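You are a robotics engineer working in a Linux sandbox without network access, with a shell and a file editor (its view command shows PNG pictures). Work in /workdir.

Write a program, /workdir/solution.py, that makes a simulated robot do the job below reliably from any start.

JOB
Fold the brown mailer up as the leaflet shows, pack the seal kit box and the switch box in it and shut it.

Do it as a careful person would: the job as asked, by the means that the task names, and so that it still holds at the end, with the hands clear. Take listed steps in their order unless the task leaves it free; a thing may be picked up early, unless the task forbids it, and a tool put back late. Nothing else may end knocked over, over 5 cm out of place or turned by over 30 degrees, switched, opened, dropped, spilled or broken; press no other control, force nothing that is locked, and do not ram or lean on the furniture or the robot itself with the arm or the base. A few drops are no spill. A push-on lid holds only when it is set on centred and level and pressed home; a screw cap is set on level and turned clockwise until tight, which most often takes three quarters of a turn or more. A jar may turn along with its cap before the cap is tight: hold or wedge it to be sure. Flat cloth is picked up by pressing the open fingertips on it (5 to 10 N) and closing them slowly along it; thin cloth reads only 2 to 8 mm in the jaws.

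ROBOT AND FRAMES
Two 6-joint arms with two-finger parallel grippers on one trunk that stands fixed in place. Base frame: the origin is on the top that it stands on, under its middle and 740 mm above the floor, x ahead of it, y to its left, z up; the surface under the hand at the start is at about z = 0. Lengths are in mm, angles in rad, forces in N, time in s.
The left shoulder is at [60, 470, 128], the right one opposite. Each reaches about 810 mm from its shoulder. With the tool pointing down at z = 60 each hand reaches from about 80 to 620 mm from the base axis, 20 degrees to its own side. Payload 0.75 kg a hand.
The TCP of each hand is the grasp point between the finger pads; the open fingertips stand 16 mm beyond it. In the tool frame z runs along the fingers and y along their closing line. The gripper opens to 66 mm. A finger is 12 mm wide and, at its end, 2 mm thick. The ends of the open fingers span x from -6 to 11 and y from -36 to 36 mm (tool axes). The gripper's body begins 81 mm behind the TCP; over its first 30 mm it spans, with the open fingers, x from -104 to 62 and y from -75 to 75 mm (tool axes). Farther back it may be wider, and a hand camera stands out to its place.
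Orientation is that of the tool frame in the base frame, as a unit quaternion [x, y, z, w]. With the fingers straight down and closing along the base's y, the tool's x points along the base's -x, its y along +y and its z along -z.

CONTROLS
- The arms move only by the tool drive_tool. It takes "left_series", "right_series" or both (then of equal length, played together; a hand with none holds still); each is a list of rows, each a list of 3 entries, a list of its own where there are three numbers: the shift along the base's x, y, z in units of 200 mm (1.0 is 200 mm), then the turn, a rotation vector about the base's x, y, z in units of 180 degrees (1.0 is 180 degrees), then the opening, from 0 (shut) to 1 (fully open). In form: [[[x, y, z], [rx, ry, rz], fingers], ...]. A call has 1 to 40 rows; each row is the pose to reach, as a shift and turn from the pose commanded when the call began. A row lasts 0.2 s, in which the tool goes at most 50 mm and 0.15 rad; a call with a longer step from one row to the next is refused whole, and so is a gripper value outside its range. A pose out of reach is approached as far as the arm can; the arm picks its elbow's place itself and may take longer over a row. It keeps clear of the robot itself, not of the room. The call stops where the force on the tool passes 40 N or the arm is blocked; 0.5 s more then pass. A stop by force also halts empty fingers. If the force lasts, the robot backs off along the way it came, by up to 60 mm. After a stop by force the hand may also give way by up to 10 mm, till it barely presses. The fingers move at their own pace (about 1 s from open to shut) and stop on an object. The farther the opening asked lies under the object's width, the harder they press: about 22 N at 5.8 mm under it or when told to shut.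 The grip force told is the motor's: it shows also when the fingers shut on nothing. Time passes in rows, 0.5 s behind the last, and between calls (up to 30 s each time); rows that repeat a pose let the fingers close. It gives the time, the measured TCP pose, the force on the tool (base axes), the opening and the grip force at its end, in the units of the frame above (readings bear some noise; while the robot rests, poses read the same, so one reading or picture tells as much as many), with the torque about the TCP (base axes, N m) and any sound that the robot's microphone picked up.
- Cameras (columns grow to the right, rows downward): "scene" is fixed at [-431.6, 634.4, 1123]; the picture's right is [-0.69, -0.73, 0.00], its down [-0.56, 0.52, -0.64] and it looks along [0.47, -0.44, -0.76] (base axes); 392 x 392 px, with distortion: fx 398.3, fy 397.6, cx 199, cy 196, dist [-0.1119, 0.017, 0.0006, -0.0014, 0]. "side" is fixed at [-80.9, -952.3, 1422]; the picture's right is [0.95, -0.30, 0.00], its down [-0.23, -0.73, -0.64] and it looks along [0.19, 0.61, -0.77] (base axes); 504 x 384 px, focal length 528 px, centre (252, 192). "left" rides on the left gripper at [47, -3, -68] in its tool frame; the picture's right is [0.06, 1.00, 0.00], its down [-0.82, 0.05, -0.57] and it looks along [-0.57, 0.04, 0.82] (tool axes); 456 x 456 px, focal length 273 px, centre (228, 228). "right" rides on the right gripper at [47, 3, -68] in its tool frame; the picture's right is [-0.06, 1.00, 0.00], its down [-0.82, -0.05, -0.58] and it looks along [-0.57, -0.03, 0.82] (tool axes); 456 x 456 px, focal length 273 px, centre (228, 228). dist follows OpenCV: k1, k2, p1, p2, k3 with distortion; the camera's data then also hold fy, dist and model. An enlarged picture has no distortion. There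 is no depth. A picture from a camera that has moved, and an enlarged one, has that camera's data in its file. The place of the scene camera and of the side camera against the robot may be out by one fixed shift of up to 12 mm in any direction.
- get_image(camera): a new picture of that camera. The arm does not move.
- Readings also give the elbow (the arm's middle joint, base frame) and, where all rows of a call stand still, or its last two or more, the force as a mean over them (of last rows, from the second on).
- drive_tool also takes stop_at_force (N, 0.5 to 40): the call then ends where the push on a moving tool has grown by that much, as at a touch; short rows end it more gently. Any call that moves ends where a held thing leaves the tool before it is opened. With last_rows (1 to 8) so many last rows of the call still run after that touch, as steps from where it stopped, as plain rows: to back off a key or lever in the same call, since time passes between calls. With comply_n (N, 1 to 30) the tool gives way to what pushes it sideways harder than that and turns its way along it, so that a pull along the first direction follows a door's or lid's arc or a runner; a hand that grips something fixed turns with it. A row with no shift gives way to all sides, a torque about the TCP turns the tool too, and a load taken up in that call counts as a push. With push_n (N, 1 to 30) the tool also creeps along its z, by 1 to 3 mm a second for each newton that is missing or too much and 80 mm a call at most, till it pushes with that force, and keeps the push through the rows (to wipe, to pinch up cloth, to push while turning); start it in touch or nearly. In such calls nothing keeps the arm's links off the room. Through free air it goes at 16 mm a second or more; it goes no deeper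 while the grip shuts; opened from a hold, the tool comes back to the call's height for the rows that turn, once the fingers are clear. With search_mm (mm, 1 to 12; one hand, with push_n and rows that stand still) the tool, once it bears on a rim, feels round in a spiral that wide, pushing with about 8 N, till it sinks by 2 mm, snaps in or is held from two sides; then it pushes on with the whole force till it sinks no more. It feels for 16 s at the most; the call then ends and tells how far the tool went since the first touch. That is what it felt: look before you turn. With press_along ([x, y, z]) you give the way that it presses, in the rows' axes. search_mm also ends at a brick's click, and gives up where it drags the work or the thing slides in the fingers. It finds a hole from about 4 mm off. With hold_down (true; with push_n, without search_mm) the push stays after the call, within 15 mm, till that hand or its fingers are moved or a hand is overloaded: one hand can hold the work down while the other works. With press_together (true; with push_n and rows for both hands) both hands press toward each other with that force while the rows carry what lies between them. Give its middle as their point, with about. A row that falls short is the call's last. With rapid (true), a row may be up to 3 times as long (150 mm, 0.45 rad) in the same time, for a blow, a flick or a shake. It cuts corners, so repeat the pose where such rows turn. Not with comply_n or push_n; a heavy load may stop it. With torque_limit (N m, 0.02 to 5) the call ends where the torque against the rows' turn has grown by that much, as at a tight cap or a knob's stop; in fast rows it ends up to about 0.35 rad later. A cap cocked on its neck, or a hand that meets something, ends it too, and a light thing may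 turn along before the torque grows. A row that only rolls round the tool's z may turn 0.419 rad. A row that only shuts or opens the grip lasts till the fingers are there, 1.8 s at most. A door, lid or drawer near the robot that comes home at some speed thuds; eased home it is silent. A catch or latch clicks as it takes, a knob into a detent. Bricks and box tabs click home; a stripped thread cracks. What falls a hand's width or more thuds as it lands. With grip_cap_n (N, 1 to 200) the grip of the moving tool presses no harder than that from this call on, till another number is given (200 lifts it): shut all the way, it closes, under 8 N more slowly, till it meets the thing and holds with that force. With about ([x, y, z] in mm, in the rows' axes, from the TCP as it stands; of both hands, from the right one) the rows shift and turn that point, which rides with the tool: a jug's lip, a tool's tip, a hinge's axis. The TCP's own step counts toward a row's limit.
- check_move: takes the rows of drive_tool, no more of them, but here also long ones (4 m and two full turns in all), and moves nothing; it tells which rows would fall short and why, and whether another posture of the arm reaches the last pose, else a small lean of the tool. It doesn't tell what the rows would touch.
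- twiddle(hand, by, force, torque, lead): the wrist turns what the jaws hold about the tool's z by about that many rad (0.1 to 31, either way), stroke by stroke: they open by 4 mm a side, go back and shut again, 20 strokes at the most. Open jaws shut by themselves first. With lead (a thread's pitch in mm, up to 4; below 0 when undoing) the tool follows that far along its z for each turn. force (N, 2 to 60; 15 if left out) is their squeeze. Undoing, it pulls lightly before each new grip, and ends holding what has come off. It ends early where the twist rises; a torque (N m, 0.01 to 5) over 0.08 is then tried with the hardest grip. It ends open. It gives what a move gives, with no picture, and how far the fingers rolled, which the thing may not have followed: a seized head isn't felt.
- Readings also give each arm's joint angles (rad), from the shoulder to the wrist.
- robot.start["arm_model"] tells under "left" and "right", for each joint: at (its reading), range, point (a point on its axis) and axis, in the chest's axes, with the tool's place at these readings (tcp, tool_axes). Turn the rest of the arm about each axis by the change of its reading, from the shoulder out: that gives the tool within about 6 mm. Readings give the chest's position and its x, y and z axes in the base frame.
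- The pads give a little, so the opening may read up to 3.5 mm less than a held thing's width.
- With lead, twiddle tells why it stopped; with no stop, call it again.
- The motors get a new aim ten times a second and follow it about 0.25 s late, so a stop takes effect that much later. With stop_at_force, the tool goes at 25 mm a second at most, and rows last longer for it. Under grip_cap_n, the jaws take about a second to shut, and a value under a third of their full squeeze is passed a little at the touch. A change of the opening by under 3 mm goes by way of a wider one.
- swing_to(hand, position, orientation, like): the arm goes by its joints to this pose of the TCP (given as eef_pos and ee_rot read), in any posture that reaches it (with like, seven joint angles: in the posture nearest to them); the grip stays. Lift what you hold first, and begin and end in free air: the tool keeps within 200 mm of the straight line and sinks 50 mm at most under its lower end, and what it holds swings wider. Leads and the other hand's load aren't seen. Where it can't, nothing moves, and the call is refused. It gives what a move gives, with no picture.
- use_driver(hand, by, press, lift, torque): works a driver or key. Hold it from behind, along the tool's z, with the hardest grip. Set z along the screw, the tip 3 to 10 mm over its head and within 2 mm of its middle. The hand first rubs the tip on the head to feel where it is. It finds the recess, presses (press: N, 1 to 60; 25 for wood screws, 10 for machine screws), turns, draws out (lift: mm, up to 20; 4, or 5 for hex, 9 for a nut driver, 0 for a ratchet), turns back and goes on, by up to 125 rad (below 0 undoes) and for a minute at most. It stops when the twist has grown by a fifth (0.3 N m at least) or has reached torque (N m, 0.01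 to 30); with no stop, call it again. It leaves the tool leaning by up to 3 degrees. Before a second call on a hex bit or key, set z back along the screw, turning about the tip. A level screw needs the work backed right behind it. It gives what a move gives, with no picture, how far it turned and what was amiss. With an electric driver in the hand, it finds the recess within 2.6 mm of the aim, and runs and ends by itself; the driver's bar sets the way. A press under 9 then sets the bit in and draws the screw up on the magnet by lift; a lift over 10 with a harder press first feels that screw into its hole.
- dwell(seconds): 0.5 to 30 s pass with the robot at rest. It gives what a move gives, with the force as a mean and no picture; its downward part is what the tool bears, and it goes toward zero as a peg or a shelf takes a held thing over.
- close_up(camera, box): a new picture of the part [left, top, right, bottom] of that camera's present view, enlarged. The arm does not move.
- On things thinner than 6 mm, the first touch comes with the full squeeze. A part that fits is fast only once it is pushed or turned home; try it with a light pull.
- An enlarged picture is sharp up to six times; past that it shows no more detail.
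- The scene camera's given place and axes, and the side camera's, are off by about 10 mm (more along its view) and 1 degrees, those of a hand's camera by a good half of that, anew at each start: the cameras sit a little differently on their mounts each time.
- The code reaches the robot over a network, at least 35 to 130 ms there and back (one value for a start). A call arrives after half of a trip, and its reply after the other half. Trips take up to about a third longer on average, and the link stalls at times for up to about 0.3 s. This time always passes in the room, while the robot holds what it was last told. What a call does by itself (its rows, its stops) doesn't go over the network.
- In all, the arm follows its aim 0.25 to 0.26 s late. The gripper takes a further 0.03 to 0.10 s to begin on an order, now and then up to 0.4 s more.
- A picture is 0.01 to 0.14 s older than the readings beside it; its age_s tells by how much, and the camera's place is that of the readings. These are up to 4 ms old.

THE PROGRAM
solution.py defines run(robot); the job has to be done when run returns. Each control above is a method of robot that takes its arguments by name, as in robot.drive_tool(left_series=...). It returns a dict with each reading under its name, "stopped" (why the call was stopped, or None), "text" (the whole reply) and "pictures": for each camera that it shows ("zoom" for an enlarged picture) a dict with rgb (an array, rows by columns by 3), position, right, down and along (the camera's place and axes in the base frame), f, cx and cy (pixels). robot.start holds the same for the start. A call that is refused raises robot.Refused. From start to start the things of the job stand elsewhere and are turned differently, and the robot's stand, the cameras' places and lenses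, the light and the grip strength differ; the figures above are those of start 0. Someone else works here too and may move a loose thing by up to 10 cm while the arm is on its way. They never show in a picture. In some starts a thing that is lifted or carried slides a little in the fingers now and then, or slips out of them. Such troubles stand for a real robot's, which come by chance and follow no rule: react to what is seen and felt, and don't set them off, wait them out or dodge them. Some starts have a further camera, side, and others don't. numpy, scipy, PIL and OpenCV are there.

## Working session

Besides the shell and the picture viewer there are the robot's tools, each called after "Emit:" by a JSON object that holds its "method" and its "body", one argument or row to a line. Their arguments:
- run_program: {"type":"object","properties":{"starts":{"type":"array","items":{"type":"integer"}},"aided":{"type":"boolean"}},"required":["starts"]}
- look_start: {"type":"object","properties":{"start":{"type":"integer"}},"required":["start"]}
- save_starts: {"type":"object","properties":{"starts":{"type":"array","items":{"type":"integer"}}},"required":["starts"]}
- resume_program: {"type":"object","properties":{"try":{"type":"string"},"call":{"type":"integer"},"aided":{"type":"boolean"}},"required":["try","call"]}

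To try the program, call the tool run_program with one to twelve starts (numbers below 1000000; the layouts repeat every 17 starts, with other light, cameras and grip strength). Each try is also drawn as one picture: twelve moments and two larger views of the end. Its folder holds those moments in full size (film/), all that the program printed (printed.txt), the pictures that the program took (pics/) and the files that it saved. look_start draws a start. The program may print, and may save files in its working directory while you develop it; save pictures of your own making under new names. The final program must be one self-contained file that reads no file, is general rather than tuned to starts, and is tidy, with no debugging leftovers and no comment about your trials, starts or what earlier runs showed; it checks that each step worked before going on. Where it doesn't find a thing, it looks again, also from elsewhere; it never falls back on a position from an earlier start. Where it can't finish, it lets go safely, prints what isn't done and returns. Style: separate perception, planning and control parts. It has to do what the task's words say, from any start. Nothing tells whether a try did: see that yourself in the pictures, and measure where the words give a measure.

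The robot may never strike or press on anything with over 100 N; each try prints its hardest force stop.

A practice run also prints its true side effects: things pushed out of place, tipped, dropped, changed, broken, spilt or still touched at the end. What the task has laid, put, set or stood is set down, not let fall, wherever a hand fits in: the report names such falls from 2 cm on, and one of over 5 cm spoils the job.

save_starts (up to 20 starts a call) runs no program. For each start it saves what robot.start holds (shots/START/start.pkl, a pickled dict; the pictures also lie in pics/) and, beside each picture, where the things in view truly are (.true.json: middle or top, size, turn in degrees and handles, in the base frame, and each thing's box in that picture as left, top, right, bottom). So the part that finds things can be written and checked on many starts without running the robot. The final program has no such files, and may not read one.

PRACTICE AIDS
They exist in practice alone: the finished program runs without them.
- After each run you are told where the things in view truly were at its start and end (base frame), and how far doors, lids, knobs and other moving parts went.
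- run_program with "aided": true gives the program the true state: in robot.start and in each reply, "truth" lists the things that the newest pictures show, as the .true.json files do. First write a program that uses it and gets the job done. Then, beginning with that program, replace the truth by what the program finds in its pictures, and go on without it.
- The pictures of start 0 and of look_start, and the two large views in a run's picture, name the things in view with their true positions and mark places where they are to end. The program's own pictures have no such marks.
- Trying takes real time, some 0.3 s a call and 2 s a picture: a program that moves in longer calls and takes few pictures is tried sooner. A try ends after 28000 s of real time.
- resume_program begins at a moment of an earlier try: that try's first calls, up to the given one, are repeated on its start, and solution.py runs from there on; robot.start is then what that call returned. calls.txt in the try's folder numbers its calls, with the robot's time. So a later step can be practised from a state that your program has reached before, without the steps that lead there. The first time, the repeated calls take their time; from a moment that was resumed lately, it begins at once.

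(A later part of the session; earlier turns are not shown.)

Emit:
{"method": "run_program", "body": {
  "starts": [102,104,105,106,107,108,109,110]
}}

```text
start 102: the program ran to its end; ended at 1311 s after 783 calls; force stops 0; side effects: none; picture: runs/056_start102/film.png
truly, at the start (base frame, mm): brown mailer middle [143.0, 189.0, 2.0], turned -117.0 degrees; seal kit box middle [547.0, -54.0, 10.0], turned -113.0 degrees; brown mailer inside top [146.0, 187.0, 3.0], turned -117.0 degrees; switch box middle [108.0, -165.0, 11.0], turned 169.0 degrees; brown mailer right lid wing middle [260.0, 1.0, 2.0], turned to 0.0 degrees (shut 90.0, open 0.0); brown mailer tuck flap middle [391.0, 60.0, 2.0], turned to -0.0 degrees (shut 90.0, open 0.0); brown mailer lid middle [311.0, 101.0, 2.0], turned to -0.0 degrees (shut 90.0, open 0.0); brown mailer right back ear middle [170.0, 37.0, 2.0], turned to 0.0 degrees (shut 90.0, open 0.0); brown mailer back wall middle [228.0, 145.0, 2.0], turned to -0.0 degrees (shut 90.0, open 0.0); brown mailer left back ear middle [283.0, 254.0, 2.0], turned to 0.0 degrees (shut 90.0, open 0.0); brown mailer left lid wing middle [363.0, 201.0, 2.0], turned to 0.0 degrees (shut 90.0, open 0.0); brown mailer left outer wall middle [204.0, 306.0, 2.0], turned to 0.0 degrees (shut 90.0, open 0.0); brown mailer left wall top middle [221.0, 340.0, 2.0], turned to 0.0 degrees (shut 90.0, open 0.0); brown mailer right outer wall middle [82.0, 71.0, 2.0], turned to 0.0 degrees (shut 90.0, open 0.0); mailer leaflet middle [557.0, 275.0, 133.0], turned -80.0 degrees; brown mailer right wall top middle [65.0, 38.0, 2.0], turned to 0.0 degrees (shut 90.0, open 0.0)
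truly, at the end (base frame, mm): brown mailer middle [279.0, -1.0, 2.0], turned -94.0 degrees; seal kit box middle [283.0, -33.0, 13.0], turned -5.0 degrees; brown mailer inside top [283.0, -1.0, 3.0], turned -94.0 degrees; switch box middle [286.0, 29.0, 14.0], turned -5.0 degrees; brown mailer right wall top middle [272.0, -96.0, 70.0], turned to 80.8 degrees (shut 90.0, open 0.0); brown mailer left wall top middle [286.0, 94.0, 70.0], turned to 85.2 degrees (shut 90.0, open 0.0); brown mailer right lid wing middle [273.0, -88.0, 42.0], turned to 89.3 degrees (shut 90.0, open 0.0); brown mailer left lid wing middle [286.0, 86.0, 42.0], turned to 89.2 degrees (shut 90.0, open 0.0); brown mailer left front ear middle [251.0, 97.0, 35.0], turned to 89.5 degrees (shut 90.0, open 0.0); brown mailer right outer wall middle [271.0, -99.0, 36.0], turned to 89.7 degrees (shut 90.0, open 0.0); brown mailer left outer wall middle [286.0, 97.0, 36.0], turned to 89.6 degrees (shut 90.0, open 0.0); brown mailer right inner wall middle [272.0, -92.0, 37.0], turned to 98.5 degrees (shut 90.0, open 0.0); brown mailer right front ear middle [237.0, -93.0, 35.0], turned to 89.5 degrees (shut 90.0, open 0.0); brown mailer left inner wall middle [285.0, 90.0, 37.0], turned to 94.1 degrees (shut 90.0, open 0.0); brown mailer right back ear middle [305.0, -98.0, 34.0], turned to 89.6 degrees (shut 90.0, open 0.0); brown mailer left back ear middle [319.0, 92.0, 34.0], turned to 89.6 degrees (shut 90.0, open 0.0)
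truly, parts that move: brown mailer right lid wing turns from 90 (shut) to 0 (open) degrees: 0 at the start, 0 to 149.5 on the way, 89.3 at the end; brown mailer tuck flap turns from 90 (shut) to 0 (open) degrees: -0 at the start, -19.6 to 109.3 on the way, 88.5 at the end; brown mailer lid turns from 90 (shut) to 0 (open) degrees: -0 at the start, -5.4 to 91.1 on the way, 91.1 at the end; brown mailer right back ear turns from 90 (shut) to 0 (open) degrees: 0 at the start, -2.2 to 130.8 on the way, 89.6 at the end; brown mailer back wall turns from 90 (shut) to 0 (open) degrees: -0 at the start, -0 to 139.3 on the way, 91.1 at the end; brown mailer left back ear turns from 90 (shut) to 0 (open) degrees: 0 at the start, -7.5 to 129.9 on the way, 89.6 at the end; brown mailer left lid wing turns from 90 (shut) to 0 (open) degrees: 0 at the start, 0 to 146.8 on the way, 89.2 at the end; brown mailer left outer wall turns from 90 (shut) to 0 (open) degrees: 0 at the start, -0.2 to 90.3 on the way, 89.6 at the end

start 104: the program ran to its end; ended at 1406 s after 816 calls; force stops 0; side effects: none; picture: runs/056_start104/film.png
truly, at the start (base frame, mm): brown mailer middle [82.0, 188.0, 2.0], turned -79.0 degrees; seal kit box middle [211.0, -99.0, 10.0], turned 115.0 degrees; brown mailer inside top [86.0, 189.0, 3.0], turned -79.0 degrees; switch box middle [132.0, -270.0, 11.0], turned -127.0 degrees; brown mailer left lid wing middle [246.0, 336.0, 2.0], turned to 0.0 degrees (shut 90.0, open 0.0); brown mailer tuck flap middle [356.0, 243.0, 2.0], turned to -0.0 degrees (shut 90.0, open 0.0); brown mailer lid middle [267.0, 226.0, 2.0], turned to -0.0 degrees (shut 90.0, open 0.0); mailer leaflet middle [553.0, 84.0, 133.0], turned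 -87.0 degrees; brown mailer right lid wing middle [290.0, 115.0, 2.0], turned to 0.0 degrees (shut 90.0, open 0.0); brown mailer right back ear middle [198.0, 87.0, 2.0], turned to 0.0 degrees (shut 90.0, open 0.0); brown mailer left back ear middle [150.0, 327.0, 2.0], turned to 0.0 degrees (shut 90.0, open 0.0); brown mailer back wall middle [175.0, 207.0, 2.0], turned to -0.0 degrees (shut 90.0, open 0.0); brown mailer right inner wall middle [122.0, -14.0, 2.0], turned to 0.0 degrees (shut 90.0, open 0.0); brown mailer right wall top middle [115.0, 22.0, 2.0], turned to 0.0 degrees (shut 90.0, open 0.0); brown mailer right outer wall middle [108.0, 58.0, 2.0], turned to 0.0 degrees (shut 90.0, open 0.0); brown mailer left outer wall middle [55.0, 318.0, 2.0], turned to 0.0 degrees (shut 90.0, open 0.0)
truly, at the end (base frame, mm): brown mailer middle [280.0, -2.0, 2.0], turned -90.0 degrees; seal kit box middle [281.0, -35.0, 13.0], turned 179.0 degrees; brown mailer inside top [284.0, -2.0, 3.0], turned -90.0 degrees; switch box middle [286.0, 27.0, 14.0], turned 0.0 degrees; brown mailer left wall top middle [280.0, 93.0, 70.0], turned to 82.0 degrees (shut 90.0, open 0.0); brown mailer right wall top middle [279.0, -97.0, 70.0], turned to 82.4 degrees (shut 90.0, open 0.0); brown mailer left lid wing middle [281.0, 84.0, 42.0], turned to 91.7 degrees (shut 90.0, open 0.0); brown mailer left front ear middle [245.0, 93.0, 35.0], turned to 89.5 degrees (shut 90.0, open 0.0); brown mailer left outer wall middle [280.0, 97.0, 36.0], turned to 89.6 degrees (shut 90.0, open 0.0); brown mailer right lid wing middle [280.0, -88.0, 42.0], turned to 91.7 degrees (shut 90.0, open 0.0); brown mailer left inner wall middle [280.0, 89.0, 37.0], turned to 97.4 degrees (shut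 90.0, open 0.0); brown mailer right front ear middle [244.0, -97.0, 35.0], turned to 89.5 degrees (shut 90.0, open 0.0); brown mailer right outer wall middle [279.0, -101.0, 36.0], turned to 89.6 degrees (shut 90.0, open 0.0); brown mailer right inner wall middle [279.0, -93.0, 37.0], turned to 96.9 degrees (shut 90.0, open 0.0); brown mailer left back ear middle [313.0, 93.0, 34.0], turned to 89.6 degrees (shut 90.0, open 0.0); brown mailer right back ear middle [312.0, -97.0, 34.0], turned to 89.6 degrees (shut 90.0, open 0.0)
truly, parts that move: brown mailer left lid wing turns from 90 (shut) to 0 (open) degrees: 0 at the start, 0 to 153.3 on the way, 91.7 at the end; brown mailer tuck flap turns from 90 (shut) to 0 (open) degrees: -0 at the start, -32.5 to 110.4 on the way, 88.5 at the end; brown mailer lid turns from 90 (shut) to 0 (open) degrees: -0 at the start, -2.8 to 91.1 on the way, 91.1 at the end; brown mailer right lid wing turns from 90 (shut) to 0 (open) degrees: 0 at the start, 0 to 153.3 on the way, 91.7 at the end; brown mailer right back ear turns from 90 (shut) to 0 (open) degrees: 0 at the start, -15.1 to 130.2 on the way, 89.6 at the end; brown mailer left back ear turns from 90 (shut) to 0 (open) degrees: 0 at the start, -15.1 to 131.1 on the way, 89.6 at the end; brown mailer back wall turns from 90 (shut) to 0 (open) degrees: -0 at the start, -0 to 143.2 on the way, 91.1 at the end; brown mailer right inner wall turns from 90 (shut) to 0 (open) degrees: 0 at the start, -0.1 to 110.2 on the way, 96.9 at the end

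start 105: the program ran to its end; ended at 1099 s after 690 calls; force stops 0; side effects: none; picture: runs/056_start105/film.png
truly, at the start (base frame, mm): brown mailer middle [125.0, 156.0, 2.0], turned -105.0 degrees; seal kit box middle [416.0, -326.0, 10.0], turned 2.0 degrees; brown mailer inside top [129.0, 155.0, 3.0], turned -105.0 degrees; switch box middle [240.0, -191.0, 11.0], turned -142.0 degrees; brown mailer lid middle [308.0, 109.0, 2.0], turned to -0.0 degrees (shut 90.0, open 0.0); brown mailer tuck flap middle [396.0, 86.0, 2.0], turned to -0.0 degrees (shut 90.0, open 0.0); brown mailer right lid wing middle [281.0, 0.0, 2.0], turned to 0.0 degrees (shut 90.0, open 0.0); brown mailer left lid wing middle [337.0, 218.0, 2.0], turned to 0.0 degrees (shut 90.0, open 0.0); brown mailer back wall middle [218.0, 132.0, 2.0], turned to -0.0 degrees (shut 90.0, open 0.0); brown mailer right back ear middle [185.0, 14.0, 2.0], turned to 0.0 degrees (shut 90.0, open 0.0); brown mailer left back ear middle [247.0, 251.0, 2.0], turned to 0.0 degrees (shut 90.0, open 0.0); mailer leaflet middle [551.0, 41.0, 133.0], turned -90.0 degrees; brown mailer right inner wall middle [73.0, -44.0, 2.0], turned to 0.0 degrees (shut 90.0, open 0.0); brown mailer right wall top middle [82.0, -8.0, 2.0], turned to 0.0 degrees (shut 90.0, open 0.0); brown mailer right outer wall middle [92.0, 28.0, 2.0], turned to 0.0 degrees (shut 90.0, open 0.0); brown mailer left outer wall middle [158.0, 285.0, 2.0], turned to 0.0 degrees (shut 90.0, open 0.0)
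truly, at the end (base frame, mm): brown mailer middle [269.0, -1.0, 2.0], turned -87.0 degrees; seal kit box middle [416.0, -326.0, 10.0], turned 2.0 degrees; brown mailer inside top [273.0, 0.0, 3.0], turned -87.0 degrees; switch box middle [404.0, -436.0, 11.0], turned -179.0 degrees; brown mailer left lid wing middle [336.0, 116.0, 129.0], turned to 0.2 degrees (shut 90.0, open 0.0); brown mailer tuck flap middle [351.0, 4.0, 219.0], turned to -0.0 degrees (shut 90.0, open 0.0); brown mailer right lid wing middle [348.0, -109.0, 130.0], turned to 0.2 degrees (shut 90.0, open 0.0); brown mailer left wall top middle [264.0, 94.0, 70.0], turned to 88.3 degrees (shut 90.0, open 0.0); brown mailer right wall top middle [274.0, -96.0, 70.0], turned to 81.3 degrees (shut 90.0, open 0.0); brown mailer lid middle [342.0, 3.0, 129.0], turned to -0.2 degrees (shut 90.0, open 0.0); brown mailer left outer wall middle [264.0, 98.0, 36.0], turned to 89.6 degrees (shut 90.0, open 0.0); brown mailer right outer wall middle [275.0, -99.0, 36.0], turned to 89.6 degrees (shut 90.0, open 0.0); brown mailer left inner wall middle [264.0, 91.0, 36.0], turned to 91.1 degrees (shut 90.0, open 0.0); brown mailer right inner wall middle [274.0, -92.0, 37.0], turned to 98.0 degrees (shut 90.0, open 0.0); brown mailer right front ear middle [241.0, -97.0, 34.0], turned to 89.6 degrees (shut 90.0, open 0.0); brown mailer left front ear middle [230.0, 93.0, 34.0], turned to 89.6 degrees (shut 90.0, open 0.0)
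truly, parts that move: brown mailer lid turns from 90 (shut) to 0 (open) degrees: -0 at the start, -0.3 to -0 on the way, -0.2 at the end; brown mailer tuck flap turns from 90 (shut) to 0 (open) degrees: -0 at the start, -0 to -0 on the way, -0 at the end; brown mailer right lid wing turns from 90 (shut) to 0 (open) degrees: 0 at the start, 0 to 0.3 on the way, 0.2 at the end; brown mailer left lid wing turns from 90 (shut) to 0 (open) degrees: 0 at the start, 0 to 0.3 on the way, 0.2 at the end; brown mailer back wall turns from 90 (shut) to 0 (open) degrees: -0 at the start, -0 to 142.6 on the way, 84.9 at the end; brown mailer right back ear turns from 90 (shut) to 0 (open) degrees: 0 at the start, -13.9 to 130.1 on the way, 89.5 at the end; brown mailer left back ear turns from 90 (shut) to 0 (open) degrees: 0 at the start, -13.9 to 131.4 on the way, 89.5 at the end; brown mailer right inner wall turns from 90 (shut) to 0 (open) degrees: 0 at the start, -0.1 to 109.5 on the way, 98 at the end
the tabs of the right wall did not click
the tabs of the right wall did not click
the tabs of the right wall did not click
Given up: rolling the right wall keeps failing. Not done: rolling the right wall, packing the seal kit box, packing the switch box, folding the left wing in, folding the right wing in, folding the tuck in, shutting the lid.

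start 106: the program ran to its end; ended at 1250 s after 756 calls; force stops 0; side effects: none; picture: runs/056_start106/film.png
truly, at the start (base frame, mm): brown mailer middle [162.0, 155.0, 2.0], turned -86.0 degrees; seal kit box middle [463.0, -213.0, 10.0], turned 146.0 degrees; brown mailer inside top [166.0, 155.0, 3.0], turned -86.0 degrees; switch box middle [209.0, -170.0, 11.0], turned -57.0 degrees; brown mailer lid middle [351.0, 169.0, 2.0], turned to -0.0 degrees (shut 90.0, open 0.0); brown mailer tuck flap middle [441.0, 176.0, 2.0], turned to -0.0 degrees (shut 90.0, open 0.0); brown mailer left lid wing middle [343.0, 281.0, 2.0], turned to 0.0 degrees (shut 90.0, open 0.0); brown mailer back wall middle [257.0, 162.0, 2.0], turned to -0.0 degrees (shut 90.0, open 0.0); brown mailer right lid wing middle [360.0, 57.0, 2.0], turned to 0.0 degrees (shut 90.0, open 0.0); mailer leaflet middle [592.0, 127.0, 133.0], turned -91.0 degrees; brown mailer left back ear middle [247.0, 284.0, 2.0], turned to 0.0 degrees (shut 90.0, open 0.0); brown mailer right back ear middle [265.0, 40.0, 2.0], turned to 0.0 degrees (shut 90.0, open 0.0); brown mailer right inner wall middle [177.0, -51.0, 2.0], turned to 0.0 degrees (shut 90.0, open 0.0); brown mailer left outer wall middle [152.0, 287.0, 2.0], turned to 0.0 degrees (shut 90.0, open 0.0); brown mailer right wall top middle [175.0, -15.0, 2.0], turned to 0.0 degrees (shut 90.0, open 0.0); brown mailer left wall top middle [149.0, 324.0, 2.0], turned to 0.0 degrees (shut 90.0, open 0.0)
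truly, at the end (base frame, mm): brown mailer middle [272.0, -8.0, 2.0], turned -89.0 degrees; seal kit box middle [280.0, -42.0, 13.0], turned 3.0 degrees; brown mailer inside top [276.0, -8.0, 3.0], turned -89.0 degrees; switch box middle [279.0, 22.0, 14.0], turned -179.0 degrees; brown mailer right wall top middle [273.0, -103.0, 70.0], turned to 81.8 degrees (shut 90.0, open 0.0); brown mailer left wall top middle [270.0, 87.0, 70.0], turned to 83.7 degrees (shut 90.0, open 0.0); brown mailer right lid wing middle [274.0, -94.0, 42.0], turned to 91.3 degrees (shut 90.0, open 0.0); brown mailer left lid wing middle [271.0, 78.0, 42.0], turned to 91.4 degrees (shut 90.0, open 0.0); brown mailer right front ear middle [239.0, -104.0, 35.0], turned to 89.5 degrees (shut 90.0, open 0.0); brown mailer right outer wall middle [273.0, -107.0, 36.0], turned to 89.6 degrees (shut 90.0, open 0.0); brown mailer right inner wall middle [273.0, -99.0, 37.0], turned to 97.5 degrees (shut 90.0, open 0.0); brown mailer left outer wall middle [270.0, 90.0, 36.0], turned to 89.6 degrees (shut 90.0, open 0.0); brown mailer left front ear middle [236.0, 86.0, 35.0], turned to 89.5 degrees (shut 90.0, open 0.0); brown mailer left inner wall middle [270.0, 83.0, 37.0], turned to 95.7 degrees (shut 90.0, open 0.0); brown mailer right back ear middle [306.0, -103.0, 34.0], turned to 89.6 degrees (shut 90.0, open 0.0); brown mailer left back ear middle [303.0, 88.0, 34.0], turned to 89.6 degrees (shut 90.0, open 0.0)
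truly, parts that move: brown mailer lid turns from 90 (shut) to 0 (open) degrees: -0 at the start, -2.5 to 91.1 on the way, 91.1 at the end; brown mailer tuck flap turns from 90 (shut) to 0 (open) degrees: -0 at the start, -31 to 113.5 on the way, 88.5 at the end; brown mailer left lid wing turns from 90 (shut) to 0 (open) degrees: 0 at the start, 0 to 153.3 on the way, 91.4 at the end; brown mailer back wall turns from 90 (shut) to 0 (open) degrees: -0 at the start, -0 to 142.7 on the way, 91.1 at the end; brown mailer right lid wing turns from 90 (shut) to 0 (open) degrees: 0 at the start, 0 to 152.7 on the way, 91.3 at the end; brown mailer left back ear turns from 90 (shut) to 0 (open) degrees: 0 at the start, -14 to 130.7 on the way, 89.6 at the end; brown mailer right back ear turns from 90 (shut) to 0 (open) degrees: 0 at the start, -14.1 to 129.7 on the way, 89.6 at the end; brown mailer right inner wall turns from 90 (shut) to 0 (open) degrees: 0 at the start, -0.1 to 109.7 on the way, 97.5 at the end

start 107: the program ran to its end; ended at 1286 s after 765 calls; force stops 0; side effects: none; picture: runs/056_start107/film.png
truly, at the start (base frame, mm): brown mailer middle [125.0, 182.0, 2.0], turned -101.0 degrees; seal kit box middle [406.0, -217.0, 10.0], turned -101.0 degrees; brown mailer inside top [129.0, 181.0, 3.0], turned -101.0 degrees; switch box middle [340.0, -40.0, 11.0], turned -179.0 degrees; mailer leaflet middle [555.0, 252.0, 133.0], turned -84.0 degrees; brown mailer left lid wing middle [333.0, 256.0, 2.0], turned to 0.0 degrees (shut 90.0, open 0.0); brown mailer right lid wing middle [291.0, 35.0, 2.0], turned to 0.0 degrees (shut 90.0, open 0.0); brown mailer right back ear middle [195.0, 43.0, 2.0], turned to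 0.0 degrees (shut 90.0, open 0.0); brown mailer left back ear middle [241.0, 284.0, 2.0], turned to 0.0 degrees (shut 90.0, open 0.0); brown mailer right inner wall middle [86.0, -21.0, 2.0], turned to 0.0 degrees (shut 90.0, open 0.0); brown mailer tuck flap middle [400.0, 129.0, 2.0], turned to -0.0 degrees (shut 90.0, open 0.0); brown mailer right wall top middle [93.0, 15.0, 2.0], turned to 0.0 degrees (shut 90.0, open 0.0); brown mailer lid middle [311.0, 146.0, 2.0], turned to -0.0 degrees (shut 90.0, open 0.0); brown mailer right outer wall middle [100.0, 51.0, 2.0], turned to 0.0 degrees (shut 90.0, open 0.0); brown mailer back wall middle [219.0, 164.0, 2.0], turned to -0.0 degrees (shut 90.0, open 0.0); brown mailer left inner wall middle [164.0, 384.0, 2.0], turned to 0.0 degrees (shut 90.0, open 0.0)
truly, at the end (base frame, mm): brown mailer middle [269.0, 5.0, 2.0], turned -88.0 degrees; seal kit box middle [278.0, -28.0, 13.0], turned -178.0 degrees; brown mailer inside top [273.0, 5.0, 3.0], turned -88.0 degrees; switch box middle [275.0, 34.0, 14.0], turned -179.0 degrees; brown mailer right wall top middle [272.0, -90.0, 70.0], turned to 83.2 degrees (shut 90.0, open 0.0); brown mailer left wall top middle [266.0, 100.0, 70.0], turned to 83.7 degrees (shut 90.0, open 0.0); brown mailer right lid wing middle [273.0, -81.0, 42.0], turned to 91.9 degrees (shut 90.0, open 0.0); brown mailer right front ear middle [237.0, -91.0, 36.0], turned to 89.5 degrees (shut 90.0, open 0.0); brown mailer right outer wall middle [272.0, -93.0, 36.0], turned to 89.6 degrees (shut 90.0, open 0.0); brown mailer right inner wall middle [272.0, -86.0, 37.0], turned to 96.2 degrees (shut 90.0, open 0.0); brown mailer left lid wing middle [267.0, 91.0, 42.0], turned to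 92.3 degrees (shut 90.0, open 0.0); brown mailer left front ear middle [231.0, 99.0, 36.0], turned to 89.5 degrees (shut 90.0, open 0.0); brown mailer left outer wall middle [266.0, 104.0, 36.0], turned to 89.6 degrees (shut 90.0, open 0.0); brown mailer left inner wall middle [267.0, 97.0, 37.0], turned to 95.7 degrees (shut 90.0, open 0.0); brown mailer right back ear middle [305.0, -89.0, 34.0], turned to 89.6 degrees (shut 90.0, open 0.0); brown mailer left back ear middle [300.0, 101.0, 34.0], turned to 89.6 degrees (shut 90.0, open 0.0)
truly, parts that move: brown mailer left lid wing turns from 90 (shut) to 0 (open) degrees: 0 at the start, 0 to 154.3 on the way, 92.3 at the end; brown mailer right lid wing turns from 90 (shut) to 0 (open) degrees: 0 at the start, 0 to 153.7 on the way, 91.9 at the end; brown mailer right back ear turns from 90 (shut) to 0 (open) degrees: 0 at the start, -2.5 to 131.3 on the way, 89.6 at the end; brown mailer left back ear turns from 90 (shut) to 0 (open) degrees: 0 at the start, -12.4 to 130.3 on the way, 89.6 at the end; brown mailer right inner wall turns from 90 (shut) to 0 (open) degrees: 0 at the start, -0.2 to 109.7 on the way, 96.2 at the end; brown mailer tuck flap turns from 90 (shut) to 0 (open) degrees: -0 at the start, -32.9 to 109.2 on the way, 88.5 at the end; brown mailer right wall top turns from 90 (shut) to 0 (open) degrees: 0 at the start, -0.5 to 95.4 on the way, 83.2 at the end; brown mailer lid turns from 90 (shut) to 0 (open) degrees: -0 at the start, -2.7 to 91.1 on the way, 91.1 at the end

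start 108: the program ran to its end; ended at 1260 s after 755 calls; force stops 0; side effects: none; picture: runs/056_start108/film.png
truly, at the start (base frame, mm): brown mailer middle [112.0, 167.0, 2.0], turned -105.0 degrees; seal kit box middle [366.0, -305.0, 10.0], turned 7.0 degrees; brown mailer inside top [116.0, 166.0, 3.0], turned -105.0 degrees; switch box middle [299.0, -63.0, 11.0], turned 157.0 degrees; brown mailer right lid wing middle [267.0, 10.0, 2.0], turned to 0.0 degrees (shut 90.0, open 0.0); brown mailer lid middle [295.0, 119.0, 2.0], turned to -0.0 degrees (shut 90.0, open 0.0); brown mailer left lid wing middle [324.0, 227.0, 2.0], turned to 0.0 degrees (shut 90.0, open 0.0); brown mailer tuck flap middle [382.0, 96.0, 2.0], turned to -0.0 degrees (shut 90.0, open 0.0); mailer leaflet middle [527.0, 259.0, 133.0], turned -93.0 degrees; brown mailer right back ear middle [172.0, 24.0, 2.0], turned to 0.0 degrees (shut 90.0, open 0.0); brown mailer back wall middle [204.0, 142.0, 2.0], turned to -0.0 degrees (shut 90.0, open 0.0); brown mailer left back ear middle [234.0, 261.0, 2.0], turned to 0.0 degrees (shut 90.0, open 0.0); brown mailer right inner wall middle [59.0, -33.0, 2.0], turned to 0.0 degrees (shut 90.0, open 0.0); brown mailer right wall top middle [69.0, 3.0, 2.0], turned to 0.0 degrees (shut 90.0, open 0.0); brown mailer right outer wall middle [78.0, 39.0, 2.0], turned to 0.0 degrees (shut 90.0, open 0.0); brown mailer left outer wall middle [146.0, 295.0, 2.0], turned to 0.0 degrees (shut 90.0, open 0.0)
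truly, at the end (base frame, mm): brown mailer middle [274.0, -8.0, 2.0], turned -94.0 degrees; seal kit box middle [274.0, -41.0, 13.0], turned 176.0 degrees; brown mailer inside top [278.0, -9.0, 3.0], turned -94.0 degrees; switch box middle [279.0, 21.0, 14.0], turned -5.0 degrees; brown mailer right wall top middle [267.0, -103.0, 70.0], turned to 81.7 degrees (shut 90.0, open 0.0); brown mailer left wall top middle [281.0, 87.0, 70.0], turned to 82.4 degrees (shut 90.0, open 0.0); brown mailer right lid wing middle [268.0, -95.0, 42.0], turned to 90.0 degrees (shut 90.0, open 0.0); brown mailer left lid wing middle [281.0, 79.0, 42.0], turned to 89.6 degrees (shut 90.0, open 0.0); brown mailer left front ear middle [246.0, 89.0, 35.0], turned to 89.5 degrees (shut 90.0, open 0.0); brown mailer right outer wall middle [267.0, -106.0, 36.0], turned to 89.7 degrees (shut 90.0, open 0.0); brown mailer left outer wall middle [281.0, 90.0, 36.0], turned to 89.6 degrees (shut 90.0, open 0.0); brown mailer right inner wall middle [267.0, -99.0, 37.0], turned to 97.6 degrees (shut 90.0, open 0.0); brown mailer right front ear middle [232.0, -100.0, 35.0], turned to 89.5 degrees (shut 90.0, open 0.0); brown mailer left inner wall middle [281.0, 83.0, 37.0], turned to 97.0 degrees (shut 90.0, open 0.0); brown mailer right back ear middle [300.0, -106.0, 34.0], turned to 89.6 degrees (shut 90.0, open 0.0); brown mailer left back ear middle [314.0, 84.0, 34.0], turned to 89.6 degrees (shut 90.0, open 0.0)
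truly, parts that move: brown mailer right lid wing turns from 90 (shut) to 0 (open) degrees: 0 at the start, 0 to 150.8 on the way, 90 at the end; brown mailer lid turns from 90 (shut) to 0 (open) degrees: -0 at the start, -4.8 to 91.1 on the way, 91.1 at the end; brown mailer left lid wing turns from 90 (shut) to 0 (open) degrees: 0 at the start, 0 to 150.3 on the way, 89.6 at the end; brown mailer tuck flap turns from 90 (shut) to 0 (open) degrees: -0 at the start, -26.7 to 113.8 on the way, 88.5 at the end; brown mailer right back ear turns from 90 (shut) to 0 (open) degrees: 0 at the start, -1.5 to 130.4 on the way, 89.6 at the end; brown mailer back wall turns from 90 (shut) to 0 (open) degrees: -0 at the start, -0 to 141.5 on the way, 91.1 at the end; brown mailer left back ear turns from 90 (shut) to 0 (open) degrees: 0 at the start, -12.1 to 130.4 on the way, 89.6 at the end; brown mailer right inner wall turns from 90 (shut) to 0 (open) degrees: 0 at the start, 0 to 110.1 on the way, 97.6 at the end

start 109: the program ran to its end; ended at 1170 s after 790 calls; force stops 0; side effects: none; picture: runs/056_start109/film.png
truly, at the start (base frame, mm): brown mailer middle [141.0, 142.0, 2.0], turned -107.0 degrees; seal kit box middle [421.0, 5.0, 13.0], turned -151.0 degrees; brown mailer inside top [145.0, 141.0, 3.0], turned -107.0 degrees; switch box middle [334.0, -280.0, 11.0], turned -82.0 degrees; brown mailer left lid wing middle [356.0, 194.0, 2.0], turned to 0.0 degrees (shut 90.0, open 0.0); brown mailer right lid wing middle [290.0, -21.0, 2.0], turned to 0.0 degrees (shut 90.0, open 0.0); brown mailer lid middle [322.0, 87.0, 2.0], turned to -0.0 degrees (shut 90.0, open 0.0); brown mailer left back ear middle [267.0, 232.0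, 2.0], turned to 0.0 degrees (shut 90.0, open 0.0); brown mailer back wall middle [233.0, 114.0, 2.0], turned to -0.0 degrees (shut 90.0, open 0.0); brown mailer tuck flap middle [409.0, 60.0, 2.0], turned to -0.0 degrees (shut 90.0, open 0.0); brown mailer right back ear middle [195.0, -3.0, 2.0], turned to 0.0 degrees (shut 90.0, open 0.0); brown mailer left outer wall middle [180.0, 269.0, 2.0], turned to -0.0 degrees (shut 90.0, open 0.0); brown mailer left wall top middle [191.0, 304.0, 2.0], turned to -0.0 degrees (shut 90.0, open 0.0); brown mailer left inner wall middle [202.0, 340.0, 2.0], turned to -0.0 degrees (shut 90.0, open 0.0); mailer leaflet middle [601.0, 129.0, 133.0], turned -91.0 degrees; brown mailer right outer wall middle [102.0, 15.0, 2.0], turned to 0.0 degrees (shut 90.0, open 0.0)
truly, at the end (base frame, mm): brown mailer middle [274.0, 6.0, 2.0], turned -89.0 degrees; seal kit box middle [417.0, 401.0, 10.0], turned 0.0 degrees; brown mailer inside top [278.0, 6.0, 3.0], turned -89.0 degrees; switch box middle [421.0, -321.0, 11.0], turned 1.0 degrees; brown mailer right lid wing middle [346.0, -106.0, 130.0], turned to 0.1 degrees (shut 90.0, open 0.0); brown mailer left lid wing middle [343.0, 119.0, 130.0], turned to 0.1 degrees (shut 90.0, open 0.0); brown mailer tuck flap middle [352.0, 7.0, 219.0], turned to -0.0 degrees (shut 90.0, open 0.0); brown mailer right wall top middle [275.0, -89.0, 70.0], turned to 84.3 degrees (shut 90.0, open 0.0); brown mailer left wall top middle [273.0, 101.0, 70.0], turned to 85.7 degrees (shut 90.0, open 0.0); brown mailer lid middle [345.0, 7.0, 129.0], turned to -0.1 degrees (shut 90.0, open 0.0); brown mailer right outer wall middle [275.0, -93.0, 36.0], turned to 89.6 degrees (shut 90.0, open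 0.0); brown mailer right front ear middle [240.0, -90.0, 35.0], turned to 89.5 degrees (shut 90.0, open 0.0); brown mailer right inner wall middle [275.0, -85.0, 37.0], turned to 95.1 degrees (shut 90.0, open 0.0); brown mailer left outer wall middle [272.0, 105.0, 36.0], turned to 89.6 degrees (shut 90.0, open 0.0); brown mailer left front ear middle [237.0, 101.0, 35.0], turned to 89.5 degrees (shut 90.0, open 0.0); brown mailer left inner wall middle [273.0, 97.0, 37.0], turned to 93.7 degrees (shut 90.0, open 0.0)
truly, parts that move: brown mailer left lid wing turns from 90 (shut) to 0 (open) degrees: 0 at the start, 0 to 0.2 on the way, 0.1 at the end; brown mailer right lid wing turns from 90 (shut) to 0 (open) degrees: 0 at the start, 0 to 0.2 on the way, 0.1 at the end; brown mailer lid turns from 90 (shut) to 0 (open) degrees: -0 at the start, -0.1 to 0.3 on the way, -0.1 at the end; brown mailer left back ear turns from 90 (shut) to 0 (open) degrees: 0 at the start, -10.3 to 129.7 on the way, 89.5 at the end; brown mailer back wall turns from 90 (shut) to 0 (open) degrees: -0 at the start, -0 to 140.9 on the way, 85.8 at the end; brown mailer tuck flap turns from 90 (shut) to 0 (open) degrees: -0 at the start, -0.2 to -0 on the way, -0 at the end; brown mailer right back ear turns from 90 (shut) to 0 (open) degrees: 0 at the start, -10.1 to 130.4 on the way, 89.5 at the end; brown mailer left outer wall turns from 90 (shut) to 0 (open) degrees: -0 at the start, -1.2 to 90.4 on the way, 89.6 at the end
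getting ready: the left camera did not see the blank well
the tabs of the right wall did not click
the tabs of the right wall did not click
the tabs of the right wall did not click
Given up: rolling the right wall keeps failing. Not done: rolling the right wall, packing the seal kit box, packing the switch box, folding the left wing in, folding the right wing in, folding the tuck in, shutting the lid.

start 110: the program ran to its end; ended at 1224 s after 749 calls; force stops 0; side effects: none; picture: runs/056_start110/film.png
truly, at the start (base frame, mm): brown mailer middle [133.0, 65.0, 2.0], turned -83.0 degrees; seal kit box middle [520.0, -277.0, 10.0], turned 65.0 degrees; brown mailer inside top [137.0, 65.0, 3.0], turned -83.0 degrees; switch box middle [172.0, -226.0, 11.0], turned 140.0 degrees; brown mailer lid middle [321.0, 88.0, 2.0], turned to 0.0 degrees (shut 90.0, open 0.0); brown mailer tuck flap middle [410.0, 99.0, 2.0], turned to -0.0 degrees (shut 90.0, open 0.0); brown mailer right lid wing middle [335.0, -24.0, 2.0], turned to 0.0 degrees (shut 90.0, open 0.0); mailer leaflet middle [556.0, 91.0, 133.0], turned -102.0 degrees; brown mailer back wall middle [228.0, 76.0, 2.0], turned to -0.0 degrees (shut 90.0, open 0.0); brown mailer left lid wing middle [308.0, 199.0, 2.0], turned to 0.0 degrees (shut 90.0, open 0.0); brown mailer right back ear middle [241.0, -46.0, 2.0], turned to 0.0 degrees (shut 90.0, open 0.0); brown mailer left back ear middle [211.0, 198.0, 2.0], turned to 0.0 degrees (shut 90.0, open 0.0); brown mailer right outer wall middle [149.0, -67.0, 2.0], turned to 0.0 degrees (shut 90.0, open 0.0); stapler arm middle [581.0, -475.0, 41.0], turned to -0.0 degrees (shut 0.0, open 9.0); brown mailer right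 wall top middle [153.0, -104.0, 2.0], turned to 0.0 degrees (shut 90.0, open 0.0); brown mailer left outer wall middle [117.0, 196.0, 2.0], turned to 0.0 degrees (shut 90.0, open 0.0)
truly, at the end (base frame, mm): brown mailer middle [274.0, 5.0, 2.0], turned -90.0 degrees; seal kit box middle [279.0, -30.0, 13.0], turned 180.0 degrees; brown mailer inside top [278.0, 5.0, 3.0], turned -90.0 degrees; switch box middle [278.0, 34.0, 14.0], turned 180.0 degrees; brown mailer right wall top middle [274.0, -90.0, 70.0], turned to 81.2 degrees (shut 90.0, open 0.0); brown mailer left wall top middle [275.0, 100.0, 70.0], turned to 90.6 degrees (shut 90.0, open 0.0); brown mailer right lid wing middle [275.0, -81.0, 42.0], turned to 91.5 degrees (shut 90.0, open 0.0); brown mailer right front ear middle [239.0, -90.0, 36.0], turned to 89.5 degrees (shut 90.0, open 0.0); brown mailer left lid wing middle [275.0, 91.0, 42.0], turned to 91.8 degrees (shut 90.0, open 0.0); brown mailer right outer wall middle [274.0, -93.0, 36.0], turned to 89.7 degrees (shut 90.0, open 0.0); brown mailer right inner wall middle [274.0, -86.0, 37.0], turned to 98.1 degrees (shut 90.0, open 0.0); brown mailer left front ear middle [239.0, 100.0, 36.0], turned to 89.5 degrees (shut 90.0, open 0.0); brown mailer left outer wall middle [275.0, 104.0, 36.0], turned to 89.6 degrees (shut 90.0, open 0.0); brown mailer left inner wall middle [275.0, 97.0, 36.0], turned to 88.7 degrees (shut 90.0, open 0.0); brown mailer right back ear middle [307.0, -90.0, 34.0], turned to 89.6 degrees (shut 90.0, open 0.0); brown mailer left back ear middle [308.0, 100.0, 34.0], turned to 89.6 degrees (shut 90.0, open 0.0)
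truly, parts that move: brown mailer lid turns from 90 (shut) to 0 (open) degrees: 0 at the start, -2.3 to 91.1 on the way, 91.1 at the end; brown mailer tuck flap turns from 90 (shut) to 0 (open) degrees: -0 at the start, -31.3 to 111.7 on the way, 88.5 at the end; brown mailer right lid wing turns from 90 (shut) to 0 (open) degrees: 0 at the start, 0 to 153.1 on the way, 91.5 at the end; brown mailer back wall turns from 90 (shut) to 0 (open) degrees: -0 at the start, -0 to 142.9 on the way, 91.1 at the end; brown mailer left lid wing turns from 90 (shut) to 0 (open) degrees: 0 at the start, 0 to 153.7 on the way, 91.8 at the end; brown mailer right back ear turns from 90 (shut) to 0 (open) degrees: 0 at the start, -2.6 to 130.3 on the way, 89.6 at the end; brown mailer left back ear turns from 90 (shut) to 0 (open) degrees: 0 at the start, -14 to 130.4 on the way, 89.6 at the end; brown mailer right outer wall turns from 90 (shut) to 0 (open) degrees: 0 at the start, -1.3 to 90.4 on the way, 89.7 at the end
```

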